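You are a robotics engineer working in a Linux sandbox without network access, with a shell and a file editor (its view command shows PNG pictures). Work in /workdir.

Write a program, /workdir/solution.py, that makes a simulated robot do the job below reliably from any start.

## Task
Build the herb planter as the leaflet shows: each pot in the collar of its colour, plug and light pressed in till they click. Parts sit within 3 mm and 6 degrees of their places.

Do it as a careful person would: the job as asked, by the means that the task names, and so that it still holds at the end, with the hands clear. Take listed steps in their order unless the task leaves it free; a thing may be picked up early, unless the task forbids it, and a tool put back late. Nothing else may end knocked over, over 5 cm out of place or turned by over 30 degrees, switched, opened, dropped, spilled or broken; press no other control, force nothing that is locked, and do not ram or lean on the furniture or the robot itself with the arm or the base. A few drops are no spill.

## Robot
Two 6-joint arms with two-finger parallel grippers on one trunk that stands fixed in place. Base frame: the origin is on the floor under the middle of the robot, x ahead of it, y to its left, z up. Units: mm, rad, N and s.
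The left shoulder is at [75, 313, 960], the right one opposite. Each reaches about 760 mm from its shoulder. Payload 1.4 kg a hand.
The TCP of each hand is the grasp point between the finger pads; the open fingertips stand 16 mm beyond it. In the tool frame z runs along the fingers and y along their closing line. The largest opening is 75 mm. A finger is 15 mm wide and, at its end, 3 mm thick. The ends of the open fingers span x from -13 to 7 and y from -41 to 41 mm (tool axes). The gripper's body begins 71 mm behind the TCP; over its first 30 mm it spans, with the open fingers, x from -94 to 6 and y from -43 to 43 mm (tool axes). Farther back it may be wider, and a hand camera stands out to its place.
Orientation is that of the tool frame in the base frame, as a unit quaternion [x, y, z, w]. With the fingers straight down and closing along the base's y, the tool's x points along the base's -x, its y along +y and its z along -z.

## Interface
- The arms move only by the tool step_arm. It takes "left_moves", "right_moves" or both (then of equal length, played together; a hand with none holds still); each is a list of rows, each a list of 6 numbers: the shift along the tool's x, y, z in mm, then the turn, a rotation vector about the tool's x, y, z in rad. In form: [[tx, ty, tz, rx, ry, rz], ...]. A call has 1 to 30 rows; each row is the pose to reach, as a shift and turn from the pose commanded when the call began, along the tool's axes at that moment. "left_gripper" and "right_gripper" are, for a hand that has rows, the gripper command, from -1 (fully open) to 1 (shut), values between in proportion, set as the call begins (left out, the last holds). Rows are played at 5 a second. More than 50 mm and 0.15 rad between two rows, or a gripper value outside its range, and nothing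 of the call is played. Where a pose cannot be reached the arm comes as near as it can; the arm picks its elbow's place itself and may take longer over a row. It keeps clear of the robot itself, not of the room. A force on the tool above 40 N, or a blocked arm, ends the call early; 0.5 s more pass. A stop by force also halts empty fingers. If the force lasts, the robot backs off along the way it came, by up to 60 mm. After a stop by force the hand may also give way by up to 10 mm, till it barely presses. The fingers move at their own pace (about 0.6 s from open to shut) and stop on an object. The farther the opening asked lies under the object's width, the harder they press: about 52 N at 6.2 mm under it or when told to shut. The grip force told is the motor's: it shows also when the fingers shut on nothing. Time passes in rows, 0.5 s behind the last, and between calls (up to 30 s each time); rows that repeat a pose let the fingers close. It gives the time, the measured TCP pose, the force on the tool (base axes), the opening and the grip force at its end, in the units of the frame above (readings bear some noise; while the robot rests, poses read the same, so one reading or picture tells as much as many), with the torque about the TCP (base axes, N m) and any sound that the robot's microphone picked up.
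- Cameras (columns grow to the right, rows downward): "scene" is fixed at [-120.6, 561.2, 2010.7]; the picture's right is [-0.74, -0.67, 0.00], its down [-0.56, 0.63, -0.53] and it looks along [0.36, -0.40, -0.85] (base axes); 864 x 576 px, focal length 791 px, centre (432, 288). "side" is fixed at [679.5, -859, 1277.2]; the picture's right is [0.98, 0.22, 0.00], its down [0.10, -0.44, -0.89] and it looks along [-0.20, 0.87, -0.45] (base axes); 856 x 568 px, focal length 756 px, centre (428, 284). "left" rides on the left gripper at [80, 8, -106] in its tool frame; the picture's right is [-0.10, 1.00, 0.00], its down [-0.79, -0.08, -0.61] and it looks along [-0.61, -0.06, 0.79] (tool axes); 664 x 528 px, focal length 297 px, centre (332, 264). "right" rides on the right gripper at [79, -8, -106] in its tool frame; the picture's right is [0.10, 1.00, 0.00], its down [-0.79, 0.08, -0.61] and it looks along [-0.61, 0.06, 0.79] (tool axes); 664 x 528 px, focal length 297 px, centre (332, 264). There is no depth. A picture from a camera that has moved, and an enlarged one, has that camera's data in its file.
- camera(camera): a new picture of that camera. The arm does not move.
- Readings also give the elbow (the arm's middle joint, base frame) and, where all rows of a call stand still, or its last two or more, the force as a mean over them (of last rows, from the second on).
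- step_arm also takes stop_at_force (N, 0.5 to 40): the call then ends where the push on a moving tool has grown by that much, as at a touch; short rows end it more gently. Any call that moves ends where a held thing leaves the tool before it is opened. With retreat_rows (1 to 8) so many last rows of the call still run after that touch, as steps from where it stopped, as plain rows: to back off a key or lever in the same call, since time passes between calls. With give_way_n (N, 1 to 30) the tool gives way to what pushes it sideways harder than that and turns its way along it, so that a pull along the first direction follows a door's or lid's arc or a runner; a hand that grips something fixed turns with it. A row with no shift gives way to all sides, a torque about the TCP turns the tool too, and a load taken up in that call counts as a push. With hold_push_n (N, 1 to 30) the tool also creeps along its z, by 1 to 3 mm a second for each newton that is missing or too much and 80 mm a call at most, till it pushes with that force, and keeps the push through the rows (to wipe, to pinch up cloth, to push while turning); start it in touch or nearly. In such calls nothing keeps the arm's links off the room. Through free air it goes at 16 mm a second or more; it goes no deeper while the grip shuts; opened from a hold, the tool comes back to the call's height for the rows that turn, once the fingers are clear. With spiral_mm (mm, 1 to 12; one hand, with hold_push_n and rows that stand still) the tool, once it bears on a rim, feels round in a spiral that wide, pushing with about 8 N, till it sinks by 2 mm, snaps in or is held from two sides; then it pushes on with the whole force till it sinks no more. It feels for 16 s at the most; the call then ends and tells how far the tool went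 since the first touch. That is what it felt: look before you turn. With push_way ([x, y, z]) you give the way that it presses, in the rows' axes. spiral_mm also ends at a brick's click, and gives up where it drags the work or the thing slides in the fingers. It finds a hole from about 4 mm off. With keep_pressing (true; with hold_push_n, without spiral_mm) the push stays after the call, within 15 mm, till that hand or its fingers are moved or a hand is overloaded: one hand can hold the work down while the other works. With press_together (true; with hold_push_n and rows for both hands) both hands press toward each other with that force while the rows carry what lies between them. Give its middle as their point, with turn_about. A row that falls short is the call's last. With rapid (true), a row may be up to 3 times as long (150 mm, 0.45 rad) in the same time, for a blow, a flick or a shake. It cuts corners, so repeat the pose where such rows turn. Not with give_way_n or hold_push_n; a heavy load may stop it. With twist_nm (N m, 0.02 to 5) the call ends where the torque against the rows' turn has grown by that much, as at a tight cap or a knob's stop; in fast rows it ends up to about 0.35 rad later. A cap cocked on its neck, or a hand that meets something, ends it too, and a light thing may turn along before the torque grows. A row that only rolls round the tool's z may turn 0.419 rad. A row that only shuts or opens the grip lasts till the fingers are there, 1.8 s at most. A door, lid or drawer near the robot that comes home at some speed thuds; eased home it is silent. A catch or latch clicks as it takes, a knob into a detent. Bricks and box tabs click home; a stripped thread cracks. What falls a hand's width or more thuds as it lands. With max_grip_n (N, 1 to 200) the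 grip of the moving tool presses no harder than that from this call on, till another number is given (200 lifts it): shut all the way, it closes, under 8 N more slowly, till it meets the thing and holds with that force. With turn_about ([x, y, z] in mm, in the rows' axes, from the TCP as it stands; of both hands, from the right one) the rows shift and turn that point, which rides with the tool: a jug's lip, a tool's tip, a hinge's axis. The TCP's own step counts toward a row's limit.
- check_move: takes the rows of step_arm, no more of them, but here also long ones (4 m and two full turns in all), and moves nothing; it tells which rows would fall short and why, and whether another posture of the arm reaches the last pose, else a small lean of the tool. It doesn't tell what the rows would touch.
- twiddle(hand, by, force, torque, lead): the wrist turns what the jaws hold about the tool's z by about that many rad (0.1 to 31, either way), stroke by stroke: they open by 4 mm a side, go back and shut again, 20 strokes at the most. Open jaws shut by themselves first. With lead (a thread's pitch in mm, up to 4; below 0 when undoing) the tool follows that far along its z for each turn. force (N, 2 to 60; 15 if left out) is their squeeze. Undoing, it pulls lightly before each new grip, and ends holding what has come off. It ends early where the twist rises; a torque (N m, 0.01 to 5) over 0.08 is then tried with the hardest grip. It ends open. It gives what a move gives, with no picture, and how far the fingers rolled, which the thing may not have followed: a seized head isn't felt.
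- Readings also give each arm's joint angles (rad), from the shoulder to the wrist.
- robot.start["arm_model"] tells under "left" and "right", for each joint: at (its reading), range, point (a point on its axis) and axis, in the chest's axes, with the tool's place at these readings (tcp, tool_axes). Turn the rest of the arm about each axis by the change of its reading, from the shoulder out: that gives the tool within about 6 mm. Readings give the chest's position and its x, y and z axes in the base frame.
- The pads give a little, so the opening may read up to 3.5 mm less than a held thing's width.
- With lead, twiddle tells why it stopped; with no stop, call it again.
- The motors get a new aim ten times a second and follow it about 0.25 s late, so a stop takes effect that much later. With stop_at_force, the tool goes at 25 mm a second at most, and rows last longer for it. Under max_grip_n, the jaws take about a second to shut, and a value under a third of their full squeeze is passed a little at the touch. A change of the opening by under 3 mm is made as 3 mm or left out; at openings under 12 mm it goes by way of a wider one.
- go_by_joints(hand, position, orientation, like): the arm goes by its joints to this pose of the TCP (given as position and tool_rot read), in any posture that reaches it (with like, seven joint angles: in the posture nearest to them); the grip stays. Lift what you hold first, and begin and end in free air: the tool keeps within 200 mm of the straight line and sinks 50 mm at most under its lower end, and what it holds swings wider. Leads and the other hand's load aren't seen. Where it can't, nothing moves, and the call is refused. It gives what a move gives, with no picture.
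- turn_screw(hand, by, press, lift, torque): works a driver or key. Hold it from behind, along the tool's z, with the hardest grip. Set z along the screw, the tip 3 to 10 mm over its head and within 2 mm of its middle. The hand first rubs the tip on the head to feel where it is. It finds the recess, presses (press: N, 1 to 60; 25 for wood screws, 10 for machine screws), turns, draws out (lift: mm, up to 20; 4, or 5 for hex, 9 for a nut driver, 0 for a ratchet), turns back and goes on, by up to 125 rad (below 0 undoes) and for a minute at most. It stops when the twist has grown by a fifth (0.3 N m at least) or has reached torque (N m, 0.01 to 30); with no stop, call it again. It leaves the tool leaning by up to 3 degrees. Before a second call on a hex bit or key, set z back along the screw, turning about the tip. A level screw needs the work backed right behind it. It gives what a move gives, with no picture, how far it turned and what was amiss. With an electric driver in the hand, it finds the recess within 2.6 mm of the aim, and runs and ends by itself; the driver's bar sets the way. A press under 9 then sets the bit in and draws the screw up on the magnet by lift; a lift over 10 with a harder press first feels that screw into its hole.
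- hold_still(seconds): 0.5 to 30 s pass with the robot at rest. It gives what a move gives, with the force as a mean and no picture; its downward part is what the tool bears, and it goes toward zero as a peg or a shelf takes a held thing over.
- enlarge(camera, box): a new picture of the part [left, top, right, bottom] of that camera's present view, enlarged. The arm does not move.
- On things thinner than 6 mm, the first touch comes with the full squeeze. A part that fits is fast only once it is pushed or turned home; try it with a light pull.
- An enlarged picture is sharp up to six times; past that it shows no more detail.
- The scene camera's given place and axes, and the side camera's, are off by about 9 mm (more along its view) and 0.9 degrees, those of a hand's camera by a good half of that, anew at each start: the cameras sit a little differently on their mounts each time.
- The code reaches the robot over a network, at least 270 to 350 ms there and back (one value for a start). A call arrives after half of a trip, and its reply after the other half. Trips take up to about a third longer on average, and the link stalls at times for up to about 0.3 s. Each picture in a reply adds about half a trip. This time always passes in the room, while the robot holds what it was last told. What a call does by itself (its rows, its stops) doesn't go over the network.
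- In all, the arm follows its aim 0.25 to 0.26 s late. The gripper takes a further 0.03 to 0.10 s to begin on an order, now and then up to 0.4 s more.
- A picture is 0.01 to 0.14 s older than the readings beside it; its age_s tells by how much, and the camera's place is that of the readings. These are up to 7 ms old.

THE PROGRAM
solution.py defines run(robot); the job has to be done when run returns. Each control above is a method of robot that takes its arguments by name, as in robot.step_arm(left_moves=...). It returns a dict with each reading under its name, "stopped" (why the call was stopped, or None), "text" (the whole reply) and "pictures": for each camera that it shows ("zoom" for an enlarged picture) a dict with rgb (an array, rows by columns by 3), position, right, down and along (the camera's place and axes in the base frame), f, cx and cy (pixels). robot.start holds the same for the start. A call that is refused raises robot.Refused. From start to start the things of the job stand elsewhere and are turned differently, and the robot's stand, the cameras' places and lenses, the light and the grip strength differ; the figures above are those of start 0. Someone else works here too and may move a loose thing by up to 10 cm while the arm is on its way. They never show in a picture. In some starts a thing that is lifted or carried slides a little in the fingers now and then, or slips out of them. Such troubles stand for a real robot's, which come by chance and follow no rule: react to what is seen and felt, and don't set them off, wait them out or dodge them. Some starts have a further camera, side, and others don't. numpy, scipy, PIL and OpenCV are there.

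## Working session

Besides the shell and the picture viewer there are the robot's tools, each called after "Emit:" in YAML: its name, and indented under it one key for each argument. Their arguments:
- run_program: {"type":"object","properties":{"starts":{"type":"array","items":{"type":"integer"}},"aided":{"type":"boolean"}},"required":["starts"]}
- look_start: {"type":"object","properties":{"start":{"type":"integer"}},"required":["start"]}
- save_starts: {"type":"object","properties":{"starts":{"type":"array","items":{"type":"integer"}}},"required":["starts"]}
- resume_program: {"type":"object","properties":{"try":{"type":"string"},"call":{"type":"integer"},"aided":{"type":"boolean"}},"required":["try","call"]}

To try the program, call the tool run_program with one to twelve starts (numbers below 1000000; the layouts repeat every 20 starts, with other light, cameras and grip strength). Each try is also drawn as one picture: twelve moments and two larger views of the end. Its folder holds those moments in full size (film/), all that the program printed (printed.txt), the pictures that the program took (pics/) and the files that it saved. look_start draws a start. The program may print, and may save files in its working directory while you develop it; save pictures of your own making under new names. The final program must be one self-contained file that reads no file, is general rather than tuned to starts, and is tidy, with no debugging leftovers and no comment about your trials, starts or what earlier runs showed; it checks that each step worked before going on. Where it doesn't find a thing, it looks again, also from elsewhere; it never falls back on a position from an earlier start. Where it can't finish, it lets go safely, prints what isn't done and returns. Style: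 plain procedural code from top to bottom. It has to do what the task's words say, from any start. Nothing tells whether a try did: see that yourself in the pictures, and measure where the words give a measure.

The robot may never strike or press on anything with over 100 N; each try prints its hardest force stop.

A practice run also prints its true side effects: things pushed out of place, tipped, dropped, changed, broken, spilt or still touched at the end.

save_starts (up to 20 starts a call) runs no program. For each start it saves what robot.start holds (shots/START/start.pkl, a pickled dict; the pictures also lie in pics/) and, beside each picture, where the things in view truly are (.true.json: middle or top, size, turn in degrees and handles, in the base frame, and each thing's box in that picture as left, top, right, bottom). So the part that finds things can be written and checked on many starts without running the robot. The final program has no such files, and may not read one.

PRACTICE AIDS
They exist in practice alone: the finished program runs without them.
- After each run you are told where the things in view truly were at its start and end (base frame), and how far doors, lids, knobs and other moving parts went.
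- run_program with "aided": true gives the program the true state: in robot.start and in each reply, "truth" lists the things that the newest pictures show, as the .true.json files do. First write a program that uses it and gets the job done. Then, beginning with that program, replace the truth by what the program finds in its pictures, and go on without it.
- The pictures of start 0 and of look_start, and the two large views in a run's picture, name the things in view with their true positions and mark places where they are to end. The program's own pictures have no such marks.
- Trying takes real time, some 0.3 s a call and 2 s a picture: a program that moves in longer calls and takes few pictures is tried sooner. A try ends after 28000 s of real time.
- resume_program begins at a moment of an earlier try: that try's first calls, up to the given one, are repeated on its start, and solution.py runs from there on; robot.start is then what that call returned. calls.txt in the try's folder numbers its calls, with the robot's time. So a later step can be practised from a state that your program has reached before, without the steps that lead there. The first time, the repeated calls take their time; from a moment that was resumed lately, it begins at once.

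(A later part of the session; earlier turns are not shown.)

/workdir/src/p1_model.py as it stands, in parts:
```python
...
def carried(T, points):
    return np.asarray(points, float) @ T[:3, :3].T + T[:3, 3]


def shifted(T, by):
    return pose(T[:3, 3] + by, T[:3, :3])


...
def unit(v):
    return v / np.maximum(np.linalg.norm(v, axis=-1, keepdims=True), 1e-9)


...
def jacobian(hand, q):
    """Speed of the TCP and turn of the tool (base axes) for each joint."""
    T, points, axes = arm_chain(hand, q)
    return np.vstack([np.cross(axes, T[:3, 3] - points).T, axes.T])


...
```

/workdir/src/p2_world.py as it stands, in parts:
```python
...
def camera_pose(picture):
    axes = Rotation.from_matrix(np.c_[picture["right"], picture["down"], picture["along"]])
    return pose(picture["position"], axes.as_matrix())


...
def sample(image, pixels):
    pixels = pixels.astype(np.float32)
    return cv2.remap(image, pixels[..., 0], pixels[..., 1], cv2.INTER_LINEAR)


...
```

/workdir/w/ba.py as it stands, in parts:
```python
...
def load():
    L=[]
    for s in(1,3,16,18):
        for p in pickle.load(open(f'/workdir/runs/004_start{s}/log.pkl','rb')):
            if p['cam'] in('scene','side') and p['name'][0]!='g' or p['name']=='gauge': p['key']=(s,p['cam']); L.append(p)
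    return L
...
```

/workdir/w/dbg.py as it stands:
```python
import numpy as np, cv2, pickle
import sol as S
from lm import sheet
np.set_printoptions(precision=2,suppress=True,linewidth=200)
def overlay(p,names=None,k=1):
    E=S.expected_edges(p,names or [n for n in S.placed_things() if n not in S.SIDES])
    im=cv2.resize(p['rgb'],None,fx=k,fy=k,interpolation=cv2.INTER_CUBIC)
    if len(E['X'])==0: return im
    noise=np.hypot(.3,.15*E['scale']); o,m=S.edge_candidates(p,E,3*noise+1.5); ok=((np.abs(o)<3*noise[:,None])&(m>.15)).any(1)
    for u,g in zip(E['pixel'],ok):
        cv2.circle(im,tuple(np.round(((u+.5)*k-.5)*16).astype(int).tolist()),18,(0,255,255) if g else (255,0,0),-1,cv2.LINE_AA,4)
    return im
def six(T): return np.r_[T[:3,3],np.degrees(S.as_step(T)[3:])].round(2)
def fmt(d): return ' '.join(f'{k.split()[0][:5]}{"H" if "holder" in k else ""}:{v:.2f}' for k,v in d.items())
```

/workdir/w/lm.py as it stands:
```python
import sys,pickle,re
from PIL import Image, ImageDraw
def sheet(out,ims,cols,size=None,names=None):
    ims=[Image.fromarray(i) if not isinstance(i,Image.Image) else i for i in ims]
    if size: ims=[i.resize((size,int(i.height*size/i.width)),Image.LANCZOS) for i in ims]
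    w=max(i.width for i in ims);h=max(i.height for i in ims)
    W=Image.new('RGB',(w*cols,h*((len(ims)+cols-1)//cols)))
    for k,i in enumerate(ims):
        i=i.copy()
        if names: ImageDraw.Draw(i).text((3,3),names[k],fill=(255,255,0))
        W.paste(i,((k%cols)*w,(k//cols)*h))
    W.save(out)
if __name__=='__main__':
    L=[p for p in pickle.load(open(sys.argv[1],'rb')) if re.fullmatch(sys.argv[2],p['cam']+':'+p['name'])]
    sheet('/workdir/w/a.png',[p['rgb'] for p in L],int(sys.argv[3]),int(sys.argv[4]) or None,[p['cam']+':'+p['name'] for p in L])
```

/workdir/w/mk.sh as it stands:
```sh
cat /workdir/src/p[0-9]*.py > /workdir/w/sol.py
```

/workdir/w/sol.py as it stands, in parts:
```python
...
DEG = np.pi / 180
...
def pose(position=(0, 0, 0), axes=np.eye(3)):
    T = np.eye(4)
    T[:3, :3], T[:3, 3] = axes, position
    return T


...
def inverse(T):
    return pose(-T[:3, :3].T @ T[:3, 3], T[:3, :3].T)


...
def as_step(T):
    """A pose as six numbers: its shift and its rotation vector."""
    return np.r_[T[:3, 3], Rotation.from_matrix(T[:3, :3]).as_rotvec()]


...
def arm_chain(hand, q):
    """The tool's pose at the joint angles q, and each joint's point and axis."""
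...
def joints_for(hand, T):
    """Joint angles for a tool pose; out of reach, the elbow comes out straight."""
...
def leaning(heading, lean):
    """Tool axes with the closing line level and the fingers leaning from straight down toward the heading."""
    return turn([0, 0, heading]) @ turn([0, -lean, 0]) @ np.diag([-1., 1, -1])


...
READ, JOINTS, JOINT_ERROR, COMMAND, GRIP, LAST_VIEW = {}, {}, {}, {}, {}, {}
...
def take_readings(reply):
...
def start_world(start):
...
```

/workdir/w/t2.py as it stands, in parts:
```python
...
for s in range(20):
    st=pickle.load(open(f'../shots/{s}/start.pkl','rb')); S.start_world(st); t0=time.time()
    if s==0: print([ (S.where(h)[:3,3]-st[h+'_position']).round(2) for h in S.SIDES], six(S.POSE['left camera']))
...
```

View /workdir/w/a.png

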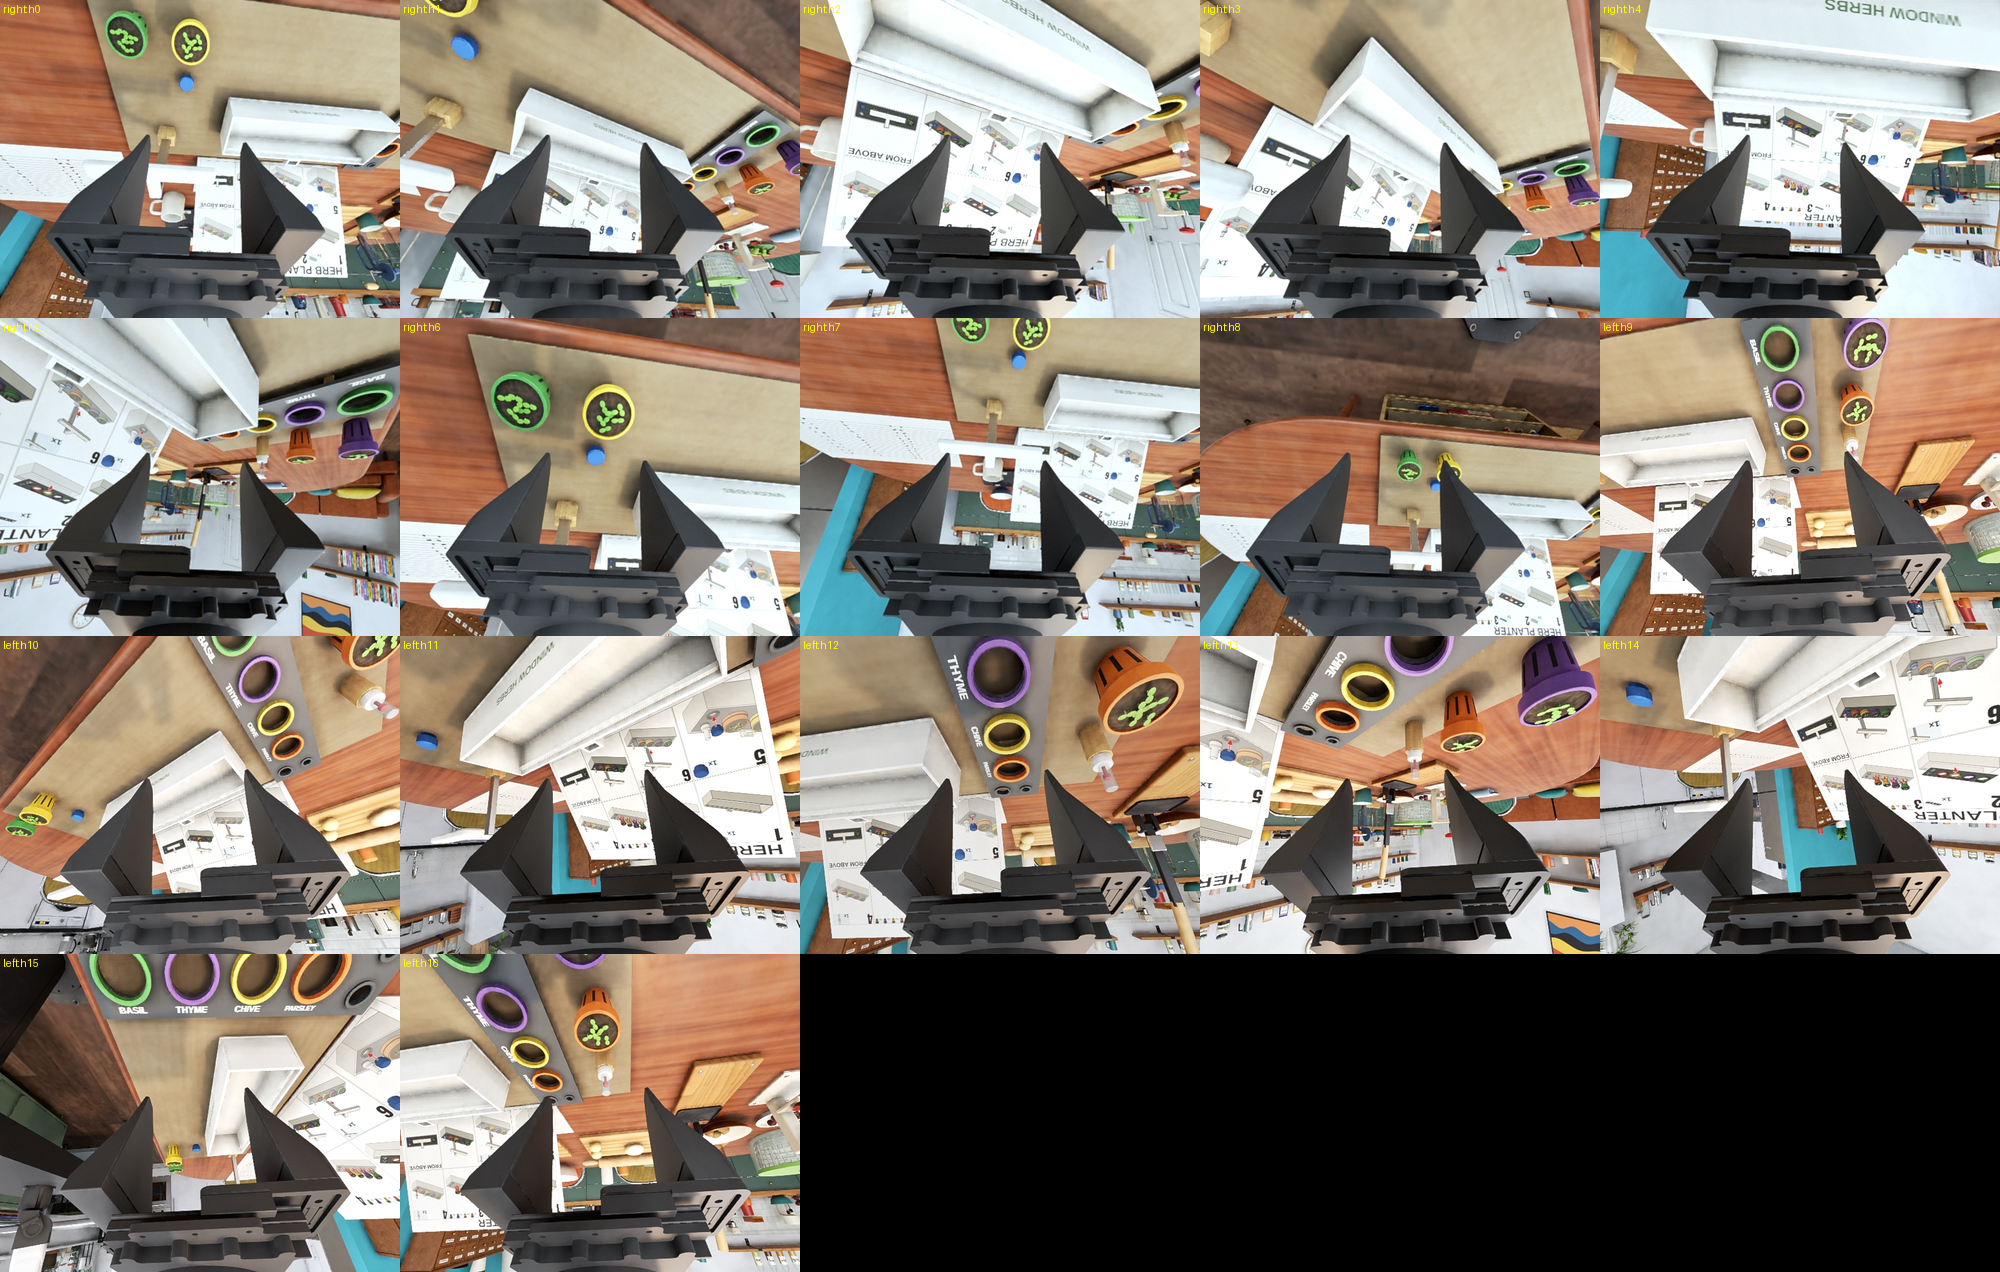

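```bash
cd /workdir; sh w/mk.sh; cat > solution.py <<'E'
import sys; sys.path.insert(0,'/workdir/w')
import numpy as np, pickle
import sol as S
from sol import *
np.set_printoptions(precision=2,suppress=True,linewidth=200)
LOG=[]
def play(robot,h,qs,tag='',**kw):
    T0=inverse(arm_chain(h,COMMAND[h])[0])
    rows=[as_step(T0@arm_chain(h,q)[0]).tolist() for q in qs]
    r=robot.step_arm(**{h+'_moves':rows},**kw)
    take_readings(r); COMMAND[h]=np.array(qs[-1])
    LOG.append((tag,h,np.array(qs),JOINTS[h].copy(),{k:v for k,v in r.items() if k!='pictures'}))
    return r
def line(a,b,n): return [a+(b-a)*(k+1)/n for k in range(n)]
def show(tag,h,q):
    T=arm_chain(h,JOINTS[h])[0]; G=arm_chain(h,q)[0]
    print(tag,'dq mrad',(JOINTS[h]-q)*1000,'dp',T[:3,3]-G[:3,3],'F',READ[h+'_contact_force'],READ['stopped'] or '')
def run(robot):
    start_world(robot.start); h='right'
    q=joints_for(h,pose((560,-230,900),leaning(.15,35*DEG)))
    play(robot,h,line(COMMAND[h],q,14)); show('arr',h,q)
    print(READ['text'])
    play(robot,h,[q]*10); show('wait',h,q)
    for j in range(6):
        e=np.eye(6)[j]
        out=[]
        for d in (.04,.03,.02,.01,0,-.01,-.02,-.03,-.04,-.03,-.02,-.01,0):
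            play(robot,h,[q+d*e],tag=f'j{j}'); out.append((JOINTS[h]-q)[j]*1000)
        print(j,np.array(out).round(1))
    amp=np.array([.015,.02,.02,.04,.04,.04])
    for t in range(3):
        play(robot,h,[q+amp*(-1)**(k+t)*(1-k/12) for k in range(13)]); show('dither',h,q)
    for t in range(3):
        play(robot,h,[q+amp*(-1)**(k//2+t)*(1-(k//2)/8) for k in range(17)]); show('dither2',h,q)
    pickle.dump(LOG,open('log.pkl','wb'))
    # press on the board
    q0=joints_for(h,pose((470,-230,795),leaning(.15,20*DEG)))
    play(robot,h,line(q,q0,8),right_gripper=1.); show('above',h,q0)
    for d in range(10,130,10):
        q=joints_for(h,pose((470,-230,795-d),leaning(.15,20*DEG)))
        r=play(robot,h,[q]*3,tag='press'); show(f'press{d}',h,q); print('   ',r.get('right_mean force'),r['right_torque'],r['right_position'])
        if r['stopped']: print(r['text']); break
    pickle.dump(LOG,open('log.pkl','wb'))
E
```

```text
(no output)
```

Emit:
run_program:
  starts: [1]

```text
start 1: the program crashed; ended at 90 s after 81 calls; force stops 0; side effects: hp lamp is still touched; picture: runs/005_start1/film.png
truly, at the start (base frame, mm): pot deck middle [550.0, 175.0, 780.0], turned 0.0 degrees; basil net pot middle [430.0, -400.0, 791.0], turned -90.0 degrees; thyme net pot middle [425.0, 280.0, 791.0], turned -90.0 degrees; chive net pot middle [430.0, -315.0, 791.0], turned -90.0 degrees; parsley net pot middle [510.0, 280.0, 791.0], turned -90.0 degrees; water gauge middle [585.0, 280.0, 806.0], turned -90.0 degrees; filler plug middle [505.0, -320.0, 772.0], turned -90.0 degrees; planter light middle [597.0, -360.0, 851.0], turned -90.0 degrees
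truly, at the end (base frame, mm): pot deck middle [550.0, 175.0, 780.0], turned 0.0 degrees; basil net pot middle [430.0, -400.0, 791.0], turned -90.0 degrees; thyme net pot middle [425.0, 280.0, 791.0], turned -90.0 degrees; chive net pot middle [430.0, -315.0, 791.0], turned -90.0 degrees; parsley net pot middle [510.0, 280.0, 791.0], turned -90.0 degrees; water gauge middle [585.0, 280.0, 806.0], turned -90.0 degrees; filler plug middle [505.0, -320.0, 772.0], turned -90.0 degrees; planter light middle [603.0, -357.0, 854.0], turned -90.0 degrees; herb trough middle [591.0, -70.0, 796.0], turned -90.0 degrees; planter board middle [550.0, -70.0, 778.0], turned -90.0 degrees; planter leaflet middle [825.0, -70.0, 883.0], turned -90.0 degrees
arr dq mrad [-24.92 -40.82  12.11  88.   -63.66  10.74] dp [-18.2 -24.9   7.1] F [-7.9, -3.5, 4.5] 
clock: 3.8
left_position: [239.2, 489.0, 997.2]
left_tool_rot: [-0.003, 1.0, 0.007, -0.002]
left_contact_force: [0.8, -0.4, -1.2]
left_torque: [0.01, 0.01, 0.03]
left_grip_width: 75.0
left_grip_force: 0.0
left_joint angles: [-0.695, 0.073, 0.0, 1.682, 1.379, 1.585, -0.688]
left_elbow: [89.9, 325.0, 1223.1]
right_position: [541.8, -254.9, 907.1]
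right_tool_rot: [-0.046, 0.961, -0.012, 0.273]
right_contact_force: [-7.9, -3.5, 4.5]
right_torque: [-0.17, -0.27, -0.29]
right_grip_width: 75.0
right_grip_force: 0.4
right_joint angles: [0.112, 0.513, 0.0, 1.52, 0.557, 1.627, 0.0]
right_elbow: [209.2, -282.8, 1189.8]
right joints allow a turn about the tool's z of: [2.094, -2.094]
chest position: [-0.2, -0.1, 960.0]
chest axes: [[1.0, 0.0, 0.0003], [0.0, 1.0, 0.0], [-0.0003, 0.0, 1.0]]
wait dq mrad [-24.72 -40.22  12.    87.51 -63.76  10.92] dp [-18.1 -24.8   6.9] F [-10.2, -5.0, 4.6] 
0 [ 11.4  10.7   9.4   5.    2.9  -0.4  -2.5  -8.1 -13.8 -13.5 -12.6 -11.9  -6. ]
1 [-29.7 -28.1 -28.4 -30.5 -30.3 -30.5 -32.  -31.9 -32.9 -33.9 -33.3 -31.1 -32.1]
2 [ 14.6  17.4  16.5  10.2   7.6  -1.6  -3.4  -9.3 -19.2 -16.1 -13.9  -9.3  -6.8]
3 [106.2 102.  103.9 102.1  97.4  98.3  94.1  91.6  92.1  91.9  91.8  94.8  91.5]
4 [-32.8 -35.  -35.  -34.7 -35.2 -35.1 -36.4 -39.8 -45.4 -43.3 -42.5 -42.  -42.6]
5 [47.7 46.6 44.7 41.5 33.6 22.7 17.5 13.5  1.7  3.1  2.3  8.  10.4]
Traceback (most recent call last):
  File "solution.py", line 32, in run
    play(robot,h,[q+amp*(-1)**(k+t)*(1-k/12) for k in range(13)]); show('dither',h,q)
    ~~~~^^^^^^^^^^^^^^^^^^^^^^^^^^^^^^^^^^^^^^^^^^^^^^^^^^^^^^^^^
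  File "solution.py", line 10, in play
    r=robot.step_arm(**{h+'_moves':rows},**kw)
Refused: row 2 steps farther than a row can; nothing moved
```

```bash
cd /workdir; sed -i 's/pose((560,-230,900),leaning(.15,35\*DEG))/pose((520,-100,920),leaning(.45,30*DEG))/; s/amp=np.array(\[.015,.02,.02,.04,.04,.04\])/amp=np.array([.012,.016,.016,.035,.035,.035])/; s/(470,-230,795/(470,-200,795/; s/    print(READ\[.text.\])//' solution.py; sed -i 's/    play(robot,h,line(COMMAND\[h\],q,14))/    qa=joints_for(h,pose((380,-150,980),leaning(.45,10*DEG))); play(robot,h,line(COMMAND[h],qa,12)); play(robot,h,line(qa,q,8))/' solution.py; grep -n "def run" -A6 solution.py
```

```text
18:def run(robot):
19-    start_world(robot.start); h='right'
20-    q=joints_for(h,pose((520,-100,920),leaning(.45,30*DEG)))
21-    qa=joints_for(h,pose((380,-150,980),leaning(.45,10*DEG))); play(robot,h,line(COMMAND[h],qa,12)); play(robot,h,line(qa,q,8)); show('arr',h,q)
22-
23-    play(robot,h,[q]*10); show('wait',h,q)
24-    for j in range(6):
```

Emit:
run_program:
  starts: [1]

```text
start 1: the program crashed; ended at 92 s after 82 calls; force stops 0; side effects: none; picture: runs/006_start1/film.png
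truly, at the start (base frame, mm): pot deck middle [550.0, 175.0, 780.0], turned 0.0 degrees; basil net pot middle [430.0, -400.0, 791.0], turned -90.0 degrees; thyme net pot middle [425.0, 280.0, 791.0], turned -90.0 degrees; chive net pot middle [430.0, -315.0, 791.0], turned -90.0 degrees; parsley net pot middle [510.0, 280.0, 791.0], turned -90.0 degrees; water gauge middle [585.0, 280.0, 806.0], turned -90.0 degrees; filler plug middle [505.0, -320.0, 772.0], turned -90.0 degrees; planter light middle [597.0, -360.0, 851.0], turned -90.0 degrees
truly, at the end (base frame, mm): pot deck middle [550.0, 175.0, 780.0], turned 0.0 degrees; basil net pot middle [430.0, -400.0, 791.0], turned -90.0 degrees; thyme net pot middle [425.0, 280.0, 791.0], turned -90.0 degrees; chive net pot middle [430.0, -315.0, 791.0], turned -90.0 degrees; parsley net pot middle [510.0, 280.0, 791.0], turned -90.0 degrees; water gauge middle [585.0, 280.0, 806.0], turned -90.0 degrees; filler plug middle [505.0, -320.0, 772.0], turned -90.0 degrees; planter light middle [597.0, -360.0, 851.0], turned -90.0 degrees; herb trough middle [590.0, -70.0, 796.0], turned -90.0 degrees; planter board middle [550.0, -70.0, 778.0], turned -90.0 degrees; planter leaflet middle [825.0, -70.0, 883.0], turned -90.0 degrees
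arr dq mrad [  4.74 -14.54  14.87   5.25  -4.56   7.75] dp [-4.9 -0.   1.6] F [-8.0, -3.4, -1.2] 
wait dq mrad [  4.27 -13.64  12.64   6.58  -4.33   7.35] dp [-4.6 -0.1  1.8] F [-5.0, -1.7, -1.7] 
0 [ 35.2  30.1  27.9  17.    4.9  -2.6 -13.2 -23.5 -33.3 -28.2 -23.1 -12.8  -4. ]
1 [ 27.4  27.6  27.5  25.4  21.2   6.5   2.3 -11.3 -13.8 -14.3 -14.4 -14.2 -10.9]
2 [ 31.5  27.9  29.4  13.3   8.7  -4.  -11.6 -12.6 -36.8 -37.7 -27.  -13.7   1. ]
3 [ 27.7  26.8  24.   19.1  13.5   3.3 -19.5 -21.5 -29.1 -28.4 -23.2 -17.  -11.4]
4 [ 38.   29.   27.7  13.   10.   -4.5 -16.7 -17.6 -28.7 -29.6 -20.  -18.4 -12.7]
5 [ 36.5  35.3  29.1  21.6   7.1  -4.8 -17.1 -16.9 -29.7 -30.5 -26.3 -17.2  -6.4]
Traceback (most recent call last):
  File "solution.py", line 32, in run
    play(robot,h,[q+amp*(-1)**(k+t)*(1-k/12) for k in range(13)]); show('dither',h,q)
    ~~~~^^^^^^^^^^^^^^^^^^^^^^^^^^^^^^^^^^^^^^^^^^^^^^^^^^^^^^^^^
  File "solution.py", line 10, in play
    r=robot.step_arm(**{h+'_moves':rows},**kw)
Refused: row 2 steps farther than a row can; nothing moved
```

```bash
cd /workdir; python - <<'E'
s=open('solution.py').read()
a=s.index("    for j in range(6):"); b=s.index("    amp=np")
s=s[:a]+s[b:]
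s=s.replace("amp=np.array([.012,.016,.016,.035,.035,.035])","amp=np.array([.012,.03,-.02,-.025,.025,.025])")
s=s.replace("for t in range(3):","for t in range(4):")
open('solution.py','w').write(s)
E
```

```text
(no output)
```

Emit:
run_program:
  starts: [1]

```text
start 1: the program ran to its end; ended at 54 s after 21 calls; force stops 1, the hardest at 41 N; side effects: none; picture: runs/007_start1/film.png
truly, at the start (base frame, mm): pot deck middle [550.0, 175.0, 780.0], turned 0.0 degrees; basil net pot middle [430.0, -400.0, 791.0], turned -90.0 degrees; thyme net pot middle [425.0, 280.0, 791.0], turned -90.0 degrees; chive net pot middle [430.0, -315.0, 791.0], turned -90.0 degrees; parsley net pot middle [510.0, 280.0, 791.0], turned -90.0 degrees; water gauge middle [585.0, 280.0, 806.0], turned -90.0 degrees; filler plug middle [505.0, -320.0, 772.0], turned -90.0 degrees; planter light middle [597.0, -360.0, 851.0], turned -90.0 degrees
truly, at the end (base frame, mm): pot deck middle [550.0, 175.0, 780.0], turned 0.0 degrees; basil net pot middle [430.0, -400.0, 791.0], turned -90.0 degrees; thyme net pot middle [425.0, 280.0, 791.0], turned -90.0 degrees; chive net pot middle [430.0, -315.0, 791.0], turned -90.0 degrees; parsley net pot middle [510.0, 280.0, 791.0], turned -90.0 degrees; water gauge middle [585.0, 280.0, 806.0], turned -90.0 degrees; filler plug middle [505.0, -320.0, 772.0], turned -90.0 degrees; planter light middle [597.0, -360.0, 851.0], turned -90.0 degrees; planter board middle [550.0, -70.0, 778.0], turned -90.0 degrees; herb trough middle [590.0, -70.0, 796.0], turned -90.0 degrees; planter leaflet middle [825.0, -70.0, 883.0], turned -90.0 degrees; float bell middle [553.0, -245.0, 417.0], turned -90.0 degrees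; vent cap middle [563.0, -315.0, 401.0], turned -90.0 degrees; pickling board middle [663.0, -140.0, 400.0], turned -90.0 degrees
7]
press20 dq mrad [  2.43 -13.34  -6.42   5.88  10.06  -4.08] dp [2.8 3.3 6.7] F [-0.1, 0.5, 1.5] 
    [-0.42, 0.44, 2.44] [-0.01, 0.02, 0.02] [472.8, -196.7, 781.7]
press30 dq mrad [  2.38 -24.15  -6.15  12.41  10.07  -4.14] dp [ 3.3  3.4 10.7] F [-0.7, 0.7, 6.7] 
    [-1.05, 0.51, 7.05] [-0.01, -0.08, -0.01] [473.3, -196.6, 775.7]
press40 dq mrad [  2.4  -46.33 -14.73  45.17  10.07  -2.11] dp [ 3.3  3.5 20.3] F [-3.7, -0.1, 11.2] 
    [-2.58, -0.34, 10.67] [-0.04, 0.11, 0.06] [473.3, -196.5, 775.3]
press50 dq mrad [  2.37 -70.49 -18.86  73.46  10.08  -4.14] dp [ 3.3  3.4 29.8] F [-5.7, -1.4, 16.6] 
    [-5.06, -0.56, 16.07] [-0.08, 0.11, -0.04] [473.3, -196.6, 774.8]
press60 dq mrad [  2.1  -96.   -20.81  99.91  10.17  -2.39] dp [ 3.4  3.4 39.4] F [-8.1, -0.4, 22.2] 
    [-8.17, -1.16, 21.47] [-0.05, 0.13, 0.05] [473.4, -196.6, 774.4]
press70 dq mrad [   1.51 -121.42  -21.32  124.84   10.38   -2.95] dp [ 3.6  3.2 48.7] F [-11.3, -1.6, 28.6] 
    [-12.03, -2.49, 27.6] [-0.02, 0.02, 0.0] [473.6, -196.8, 773.7]
press80 dq mrad [   1.68 -136.16  -25.89  156.15   10.33   -2.78] dp [ 2.1  2.9 54.4] F [-14.8, -3.1, 32.7] 
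    [-15.25, -3.03, 31.63] [-0.04, 0.0, -0.04] [472.1, -197.1, 769.4]
press90 dq mrad [   3.81 -177.99  -33.92  213.01   14.29   -4.66] dp [ 0.8  4.1 70.9] F [0.3, 0.0, 1.4] stopped in row 2 (right hand): the force on the tool passed its limit at 41 N (the readings are from after the stop); the commanded pose is now the measured one
    None [-0.06, 0.01, 0.0] [470.8, -195.9, 775.9]
clock: 54.2
left_position: [239.2, 488.9, 997.2]
left_tool_rot: [-0.003, 1.0, 0.007, -0.002]
left_contact_force: [0.6, -0.5, 0.1]
left_torque: [0.0, 0.02, 0.01]
left_grip_width: 75.0
left_grip_force: 0.0
left_joint angles: [-0.695, 0.073, 0.0, 1.682, 1.379, 1.585, -0.688]
left_elbow: [89.9, 325.0, 1223.1]
right_position: [470.8, -195.9, 775.9]
right_tool_rot: [-0.079, 0.982, 0.02, 0.172]
right_contact_force: [0.3, 0.0, 1.4]
right_torque: [-0.06, 0.01, 0.0]
right_grip_width: 0.0
right_grip_force: 0.1
right_joint angles: [0.246, 0.66, 0.0, 1.796, 0.339, 1.588, 0.082]
right_elbow: [236.2, -255.8, 1169.0]
right joints allow a turn about the tool's z of: [1.92, -2.094]
chest position: [-0.1, -0.0, 960.0]
chest axes: [[1.0, 0.0, 0.0001], [0.0, 1.0, 0.0], [-0.0001, 0.0, 1.0]]
stops so far: 1, the hardest at 41 N
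stopped in row 2 (right hand): the force on the tool passed its limit at 41 N (the readings are from after the stop); the commanded pose is now the measured one
```

```bash
cd /workdir; head -16 runs/007_start1/printed.txt; cat > w/k1.py <<'E'
from dbg import *
st=pickle.load(open('../shots/1/start.pkl','rb')); S.start_world(st)
L=pickle.load(open('../runs/007_start1/log.pkl','rb'))
for tag,h,qs,q,r in L:
    if tag=='press' and r.get('right_mean force'):
        J=S.jacobian(h,q); W=np.r_[np.array(r['right_contact_force'])/1000,r['right_torque']]
        tau=J.T@W
        print(((q-qs[-1])*1000).round(1),tau,(tau/(q-qs[-1])).round(0))
E
cd w; python k1.py
```

```text
arr dq mrad [  5.19 -14.35   8.73   2.22  -3.79   4.41] dp [-2.9  1.1  3.8] F [1.7, 0.2, 1.4] 
wait dq mrad [  4.44 -11.35   4.12   5.81  -4.42   5.49] dp [-2.5  0.8  3.6] F [-2.3, -1.0, -1.1] 
dither dq mrad [ 0.06  7.11 -3.93  3.39 -3.72 -0.96] dp [ 0.2 -0.6 -2.4] F [-1.2, -1.4, -0.6] 
dither dq mrad [-0.06  0.82  1.11  1.68 -0.67 -4.81] dp [-0.5 -0.6 -0.9] F [-1.8, -0.6, -1.2] 
dither dq mrad [-0.09  3.02 -3.03  5.62  1.34 -2.84] dp [-0.6 -0.2 -0.9] F [0.8, 0.4, -0.5] 
dither dq mrad [-0.15 -0.83  0.53  3.9  -2.63 -0.88] dp [-0.7 -0.9 -0.1] F [-1.9, 0.1, -0.8] 
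dither2 dq mrad [ 3.14  0.34  2.19  0.08 -2.77  0.37] dp [-1.   0.8 -0.9] F [-3.8, -2.0, -2.6] 
dither2 dq mrad [ 0.8  -0.85 10.7  -4.26 -1.1  -0.07] dp [-1.7 -0.5 -2.8] F [-2.0, -2.2, -1.0] 
dither2 dq mrad [-0.5   0.78 -2.65  2.45 -3.45  0.54] dp [ 0.4 -0.7  0.3] F [-0.1, -0.8, -0.3] 
dither2 dq mrad [-0.73  1.17  1.18 -0.77 -3.33  0.34] dp [ 0.2 -0.9 -0.9] F [-1.4, 0.0, -0.9] 
above dq mrad [  2.11 -12.26  -7.15   1.48  10.89  -6.26] dp [3.6 3.4 6.7] F [1.1, 1.0, 2.0] 
press10 dq mrad [  2.14 -13.8   -5.5    5.4   10.16  -4.36] dp [2.5 3.1 6.7] F [0.5, 0.9, 0.9] 
    [0.39, 1.15, 1.84] [0.03, 0.07, 0.03] [472.5, -196.9, 791.7]
press20 dq mrad [  2.43 -13.34  -6.42   5.88  10.06  -4.08] dp [2.8 3.3 6.7] F [-0.1, 0.5, 1.5] 
    [-0.42, 0.44, 2.44] [-0.01, 0.02, 0.02] [472.8, -196.7, 781.7]
press30 dq mrad [  2.38 -24.15  -6.15  12.41  10.07  -4.14] dp [ 3.3  3.4 10.7] F [-0.7, 0.7, 6.7] 
[  2.1 -13.8  -5.5   5.4  10.2  -4.4] [ 0.35 -0.42 -0.44 -0.15  0.18  0.02] [164.  31.  79. -27.  18.  -5.]
[  2.4 -13.3  -6.4   5.9  10.1  -4.1] [ 0.24 -0.59 -0.36 -0.05  0.09  0.  ] [97. 44. 56. -9.  9. -1.]
[  2.4 -24.2  -6.1  12.4  10.1  -4.1] [ 0.35 -2.7  -1.52 -0.25  0.11  0.04] [148. 112. 247. -20.  11.  -9.]
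[  2.4 -46.3 -14.7  45.2  10.1  -2.1] [ 0.4  -3.76 -1.2   0.49  0.15 -0.04] [168.  81.  82.  11.  14.  17.]
[  2.4 -70.5 -18.9  73.5  10.1  -4.1] [-0.03 -5.53 -1.62  0.8  -0.06  0.  ] [-12.  78.  86.  11.  -6.  -1.]
[  2.1 -96.  -20.8  99.9  10.2  -2.4] [ 0.72 -7.4  -2.15  1.06  0.27 -0.01] [344.  77. 103.  11.  26.   3.]
[   1.5 -121.4  -21.3  124.8   10.4   -2.9] [ 0.51 -9.48 -2.48  1.46  0.19  0.02] [336.  78. 116.  12.  18.  -5.]
[   1.7 -136.2  -25.9  156.1   10.3   -2.8] [  0.21 -10.35  -1.84   2.27   0.05   0.  ] [123.  76.  71.  15.   5.  -2.]
```

```bash
cd /workdir/w; python lm.py ../runs/004_start1/log.pkl '(left|right):f.*' 2 900; cat hand.py | head -60
```

```text
from ba import *
cams,poses,G=pickle.load(open('ba2.pkl','rb'))
G.update(tw=50,sx=14.4,sy1=70.8,sz1=70,dh=5,c0=-125,cp=65,cy=0,cr=25.9,cb=22,gx=133,gy=20,gr=10.5,gb=6.5,gh=9,px=133,py=-20,pr=14.5,pb=10.5,ph=9,bl=395,bw=165)
poses['trough']=P0['trough']
pickle.dump((cams,poses,G),open('ba2.pkl','wb'))
import geo,ba
base=geo.shapes
def hand_shape(w):
    S=[box('robot',-96,8,-75,75,-200,-62)]
    for sg in(1,-1):
        for z0,z1,x0,x1,t in((0,19,-18,9,9),(-20,0,-33,11,16),(-42,-20,-50,13,26),(-71,-42,-70,15,42)):
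            y=sorted([sg*(w/2-3),sg*(w/2+t)]); S.append(box('robot',x0,x1,y[0],y[1],z0,z1))
    return S
ba.shapes=lambda G:{**base(G),'hand':hand_shape(75)}
out=[];I=[]
for s in(1,3,16,18):
    for p in pickle.load(open(f'/workdir/runs/004_start{s}/log.pkl','rb')):
        if p['name'][0]!='h' or p['name']=='h8': continue
        h=p['cam']; p['key']=0; C0=campose(p); T=pose(p['r'][h+'_position'],Rot.from_quat(p['r'][h+'_tool_rot']).as_matrix()); M=inv(C0)@T
        best=None
        for pit in(0,.03,.06,-.03):
            c={0:nudge(C0,np.r_[0,0,0,C0[:3,0]*pit])}
            for R in(20,14,10,7,4,2.5,1.5):
                poses['hand']=c[0]@M
                o=step([p],c,poses,G,R,[],{},['trough','deck','green','purple','yellow','orange','plug','board','light'],max(.3,R/5))
            if best is None or o[0]*o[2]>best[0][0]*best[0][2]: best=(o,c[0],p['E'])
        o,C,E=best
        d=gap(C@M,T); dt=np.r_[T[:3,:3].T@d[:3],T[:3,:3].T@d[3:]*57.3]
        if s in(1,3): print(s,p['name'],h,o[0],round(o[2],2),'base',(d*[1,1,1,57.3,57.3,57.3]).round(1),'tool',dt.round(1))
        out.append((s,h,p['name'],p['r'],C0,C,o))
        if s==1 and p['name'] in('h0','h2','h5','h6','h11','h12'): I.append(draw(p,*E))
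pickle.dump(out,open('handfit.pkl','wb'))
sheet('a.png',I,3,600)
```

View /workdir/w/a.png

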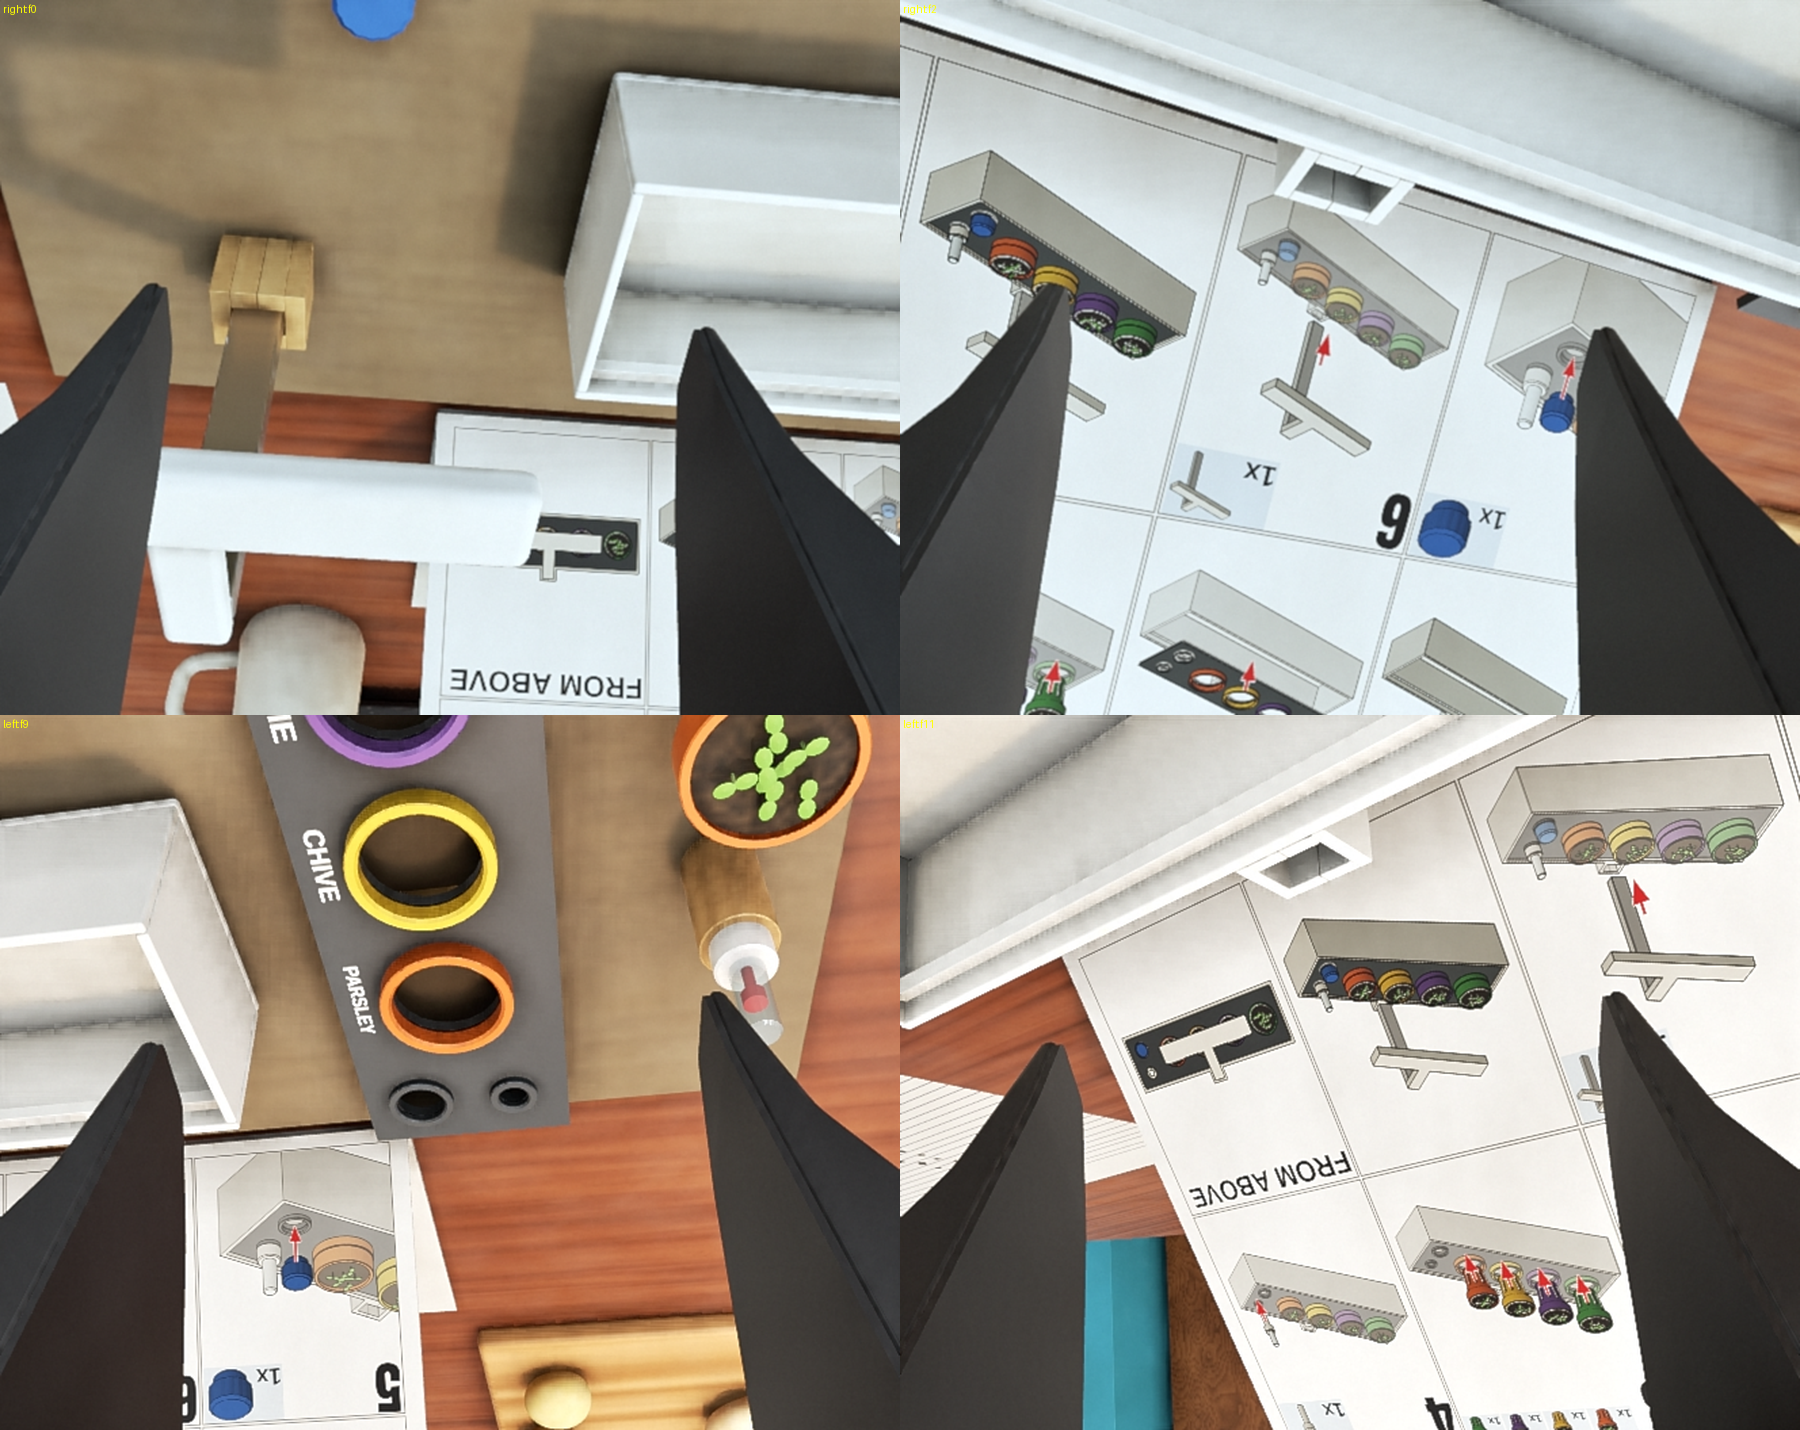

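```bash
cd /workdir/w; cat > fing3.py <<'E'
from dbg import *
from scipy.optimize import least_squares
from scipy.spatial.transform import Rotation as Rot
P=[]
for s in range(20):
    st=pickle.load(open(f'../shots/{s}/start.pkl','rb'))
    for h in S.SIDES:
        T=S.pose(st[h+'_position'],Rot.from_quat(st[h+'_tool_rot']).as_matrix())
        P.append([(s,h),S.inverse(T)@S.camera_pose(st['pictures'][h]),st['pictures'][h],st[h+'_grip_width']])
for s in (1,3,16,18):
    for p in pickle.load(open(f'../runs/004_start{s}/log.pkl','rb')):
        if p['name'][0]=='f':
            h=p['cam']; T=S.pose(p['r'][h+'_position'],Rot.from_quat(p['r'][h+'_tool_rot']).as_matrix())
            P.append([(s,h),S.inverse(T)@S.camera_pose(p),p,p['r'][h+'_grip_width']])
keys=sorted({p[0] for p in P})
def corners(g,w,sg):
    x1,t1,x2,z2,x3,x4,t4,x5=g
    return np.array([(x1,0,16),(x1,t1,16),(x5,0,16),(x5,t1,16),(x2,0,z2),(x3,0,-8),(x4,t4,-8),(x4,0,-8),(x3,t4,-8)])*[1,sg,1]+[0,sg*w/2,0]
def proj(C,p,X):
    l=S.carried(S.inverse(C),X); return l[:,:2]/l[:,2:]*p['f']+[p['cx']-.5,p['cy']-.5]
def poly(g,d,e,sg):
    u=proj(S.shifted(e[1],d),e[2],corners(g,e[3],sg)); return u[cv2.convexHull(u.astype(np.float32),returnPoints=False)[:,0]]
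def sd(poly,U):
    a=poly; b=np.roll(poly,-1,0); n=S.unit((b-a)@[[0,-1],[1,0]])
    if ((poly.mean(0)-a)*n).sum(1).mean()>0: n=-n
    return ((U[:,None]-a)*n).sum(2).max(1)
g=np.array([3.5,2.5,-8,14,-28,5.5,8,-5.]); D={k:np.zeros(3) for k in keys}
def measure(e,reach):
    out=[]
    im=cv2.GaussianBlur(e[2]['rgb'].astype(np.float32),(0,0),.7); k=e[2]['f']/150
    for sg in(1,-1):
        c=corners(g,e[3],sg); u=proj(S.shifted(e[1],D[e[0]]),e[2],c); U=[];N=[]
        for i,j,n,hi in((6,1,14,0),(1,0,2,0),(0,4,5,0),(4,5,14,0)):
            t=(np.arange(n)+.5)/n; t=t*.8+.2 if i==6 else t*.8 if j==5 else t
            nn=S.unit((u[j]-u[i])@[[0,-1],[1,0]]); nn*=np.sign((u[i]-u.mean(0))@nn)
            U+=list(u[i]+t[:,None]*(u[j]-u[i])); N+=[nn]*n
        U=np.array(U);N=np.array(N); st=np.arange(-reach*k,reach*k,.25)
        v=S.sample(im,U[:,None]+st[None,:,None]*N[:,None]); b=v.max(2)
        gr=(b[:,8:]-b[:,:-8])*(b[:,:-8]<95); i=gr.argmax(1); ok=gr.max(1)>15
        out.append((U+st[i+4][:,None]*N)[ok])
    return out
def res1(g,d,e,M): return np.concatenate([sd(poly(g,d,e,sg),U) for sg,U in zip((1,-1),M)])*150/e[2]['f']
import itertools
for e in P[:40]:
    best=None
    for d0 in itertools.product((-6,0,6),(-5,0,5),(0,)):
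        D[e[0]]=np.array(d0,float)
        for reach in(5,3,1.5):
            M=measure(e,reach); r=least_squares(lambda d:np.r_[res1(g,d,e,M),d/30],D[e[0]],loss='cauchy',f_scale=reach/4); D[e[0]]=r.x
        sc=(np.abs(r.fun)<.6).sum()
        if best is None or sc>best[0]: best=(sc,r.x)
    D[e[0]]=best[1]
for it in range(4):
    MM=[measure(e,1.5) for e in P]
    def f(x): return np.concatenate([res1(x[:8],x[8:].reshape(-1,3)[keys.index(e[0])],e,M) for e,M in zip(P,MM)]+[x[8:]/25,(x[:8]-[3.5,2.5,-8,14,-28,5.5,8,-5.])/10])
    r=least_squares(f,np.r_[g,np.concatenate([D[k] for k in keys])],loss='cauchy',f_scale=.2,max_nfev=12)
    g=r.x[:8]; d=r.x[8:].reshape(-1,3); D=dict(zip(keys,d)); print(g,d.mean(0),d.std(0),np.median(abs(r.fun)))
print([ (k,D[k].round(1)) for k in keys if k[0] in(1,3,16,18)])
ims=[]
for e in P[40:44]:
    im=e[2]['rgb'].copy()
    for sg in(1,-1): cv2.polylines(im,[np.round(poly(g,D[e[0]],e,sg)*16).astype(np.int32)],True,(255,0,0),1,cv2.LINE_AA,4)
    ims.append(im[150:450])
sheet('a.png',ims,2)
E
time python fing3.py
```

```text
Traceback (most recent call last):
  File "/workdir/w/fing3.py", line 13, in <module>
    h=p['cam']; T=S.pose(p['r'][h+'_position'],Rot.from_quat(p['r'][h+'_tool_rot']).as_matrix())
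                         ~~~~~~^^^^^^^^^^^^^^^
KeyError: 'scene_position'

real	0m0.653s
user	0m0.607s
sys	0m0.172s
```

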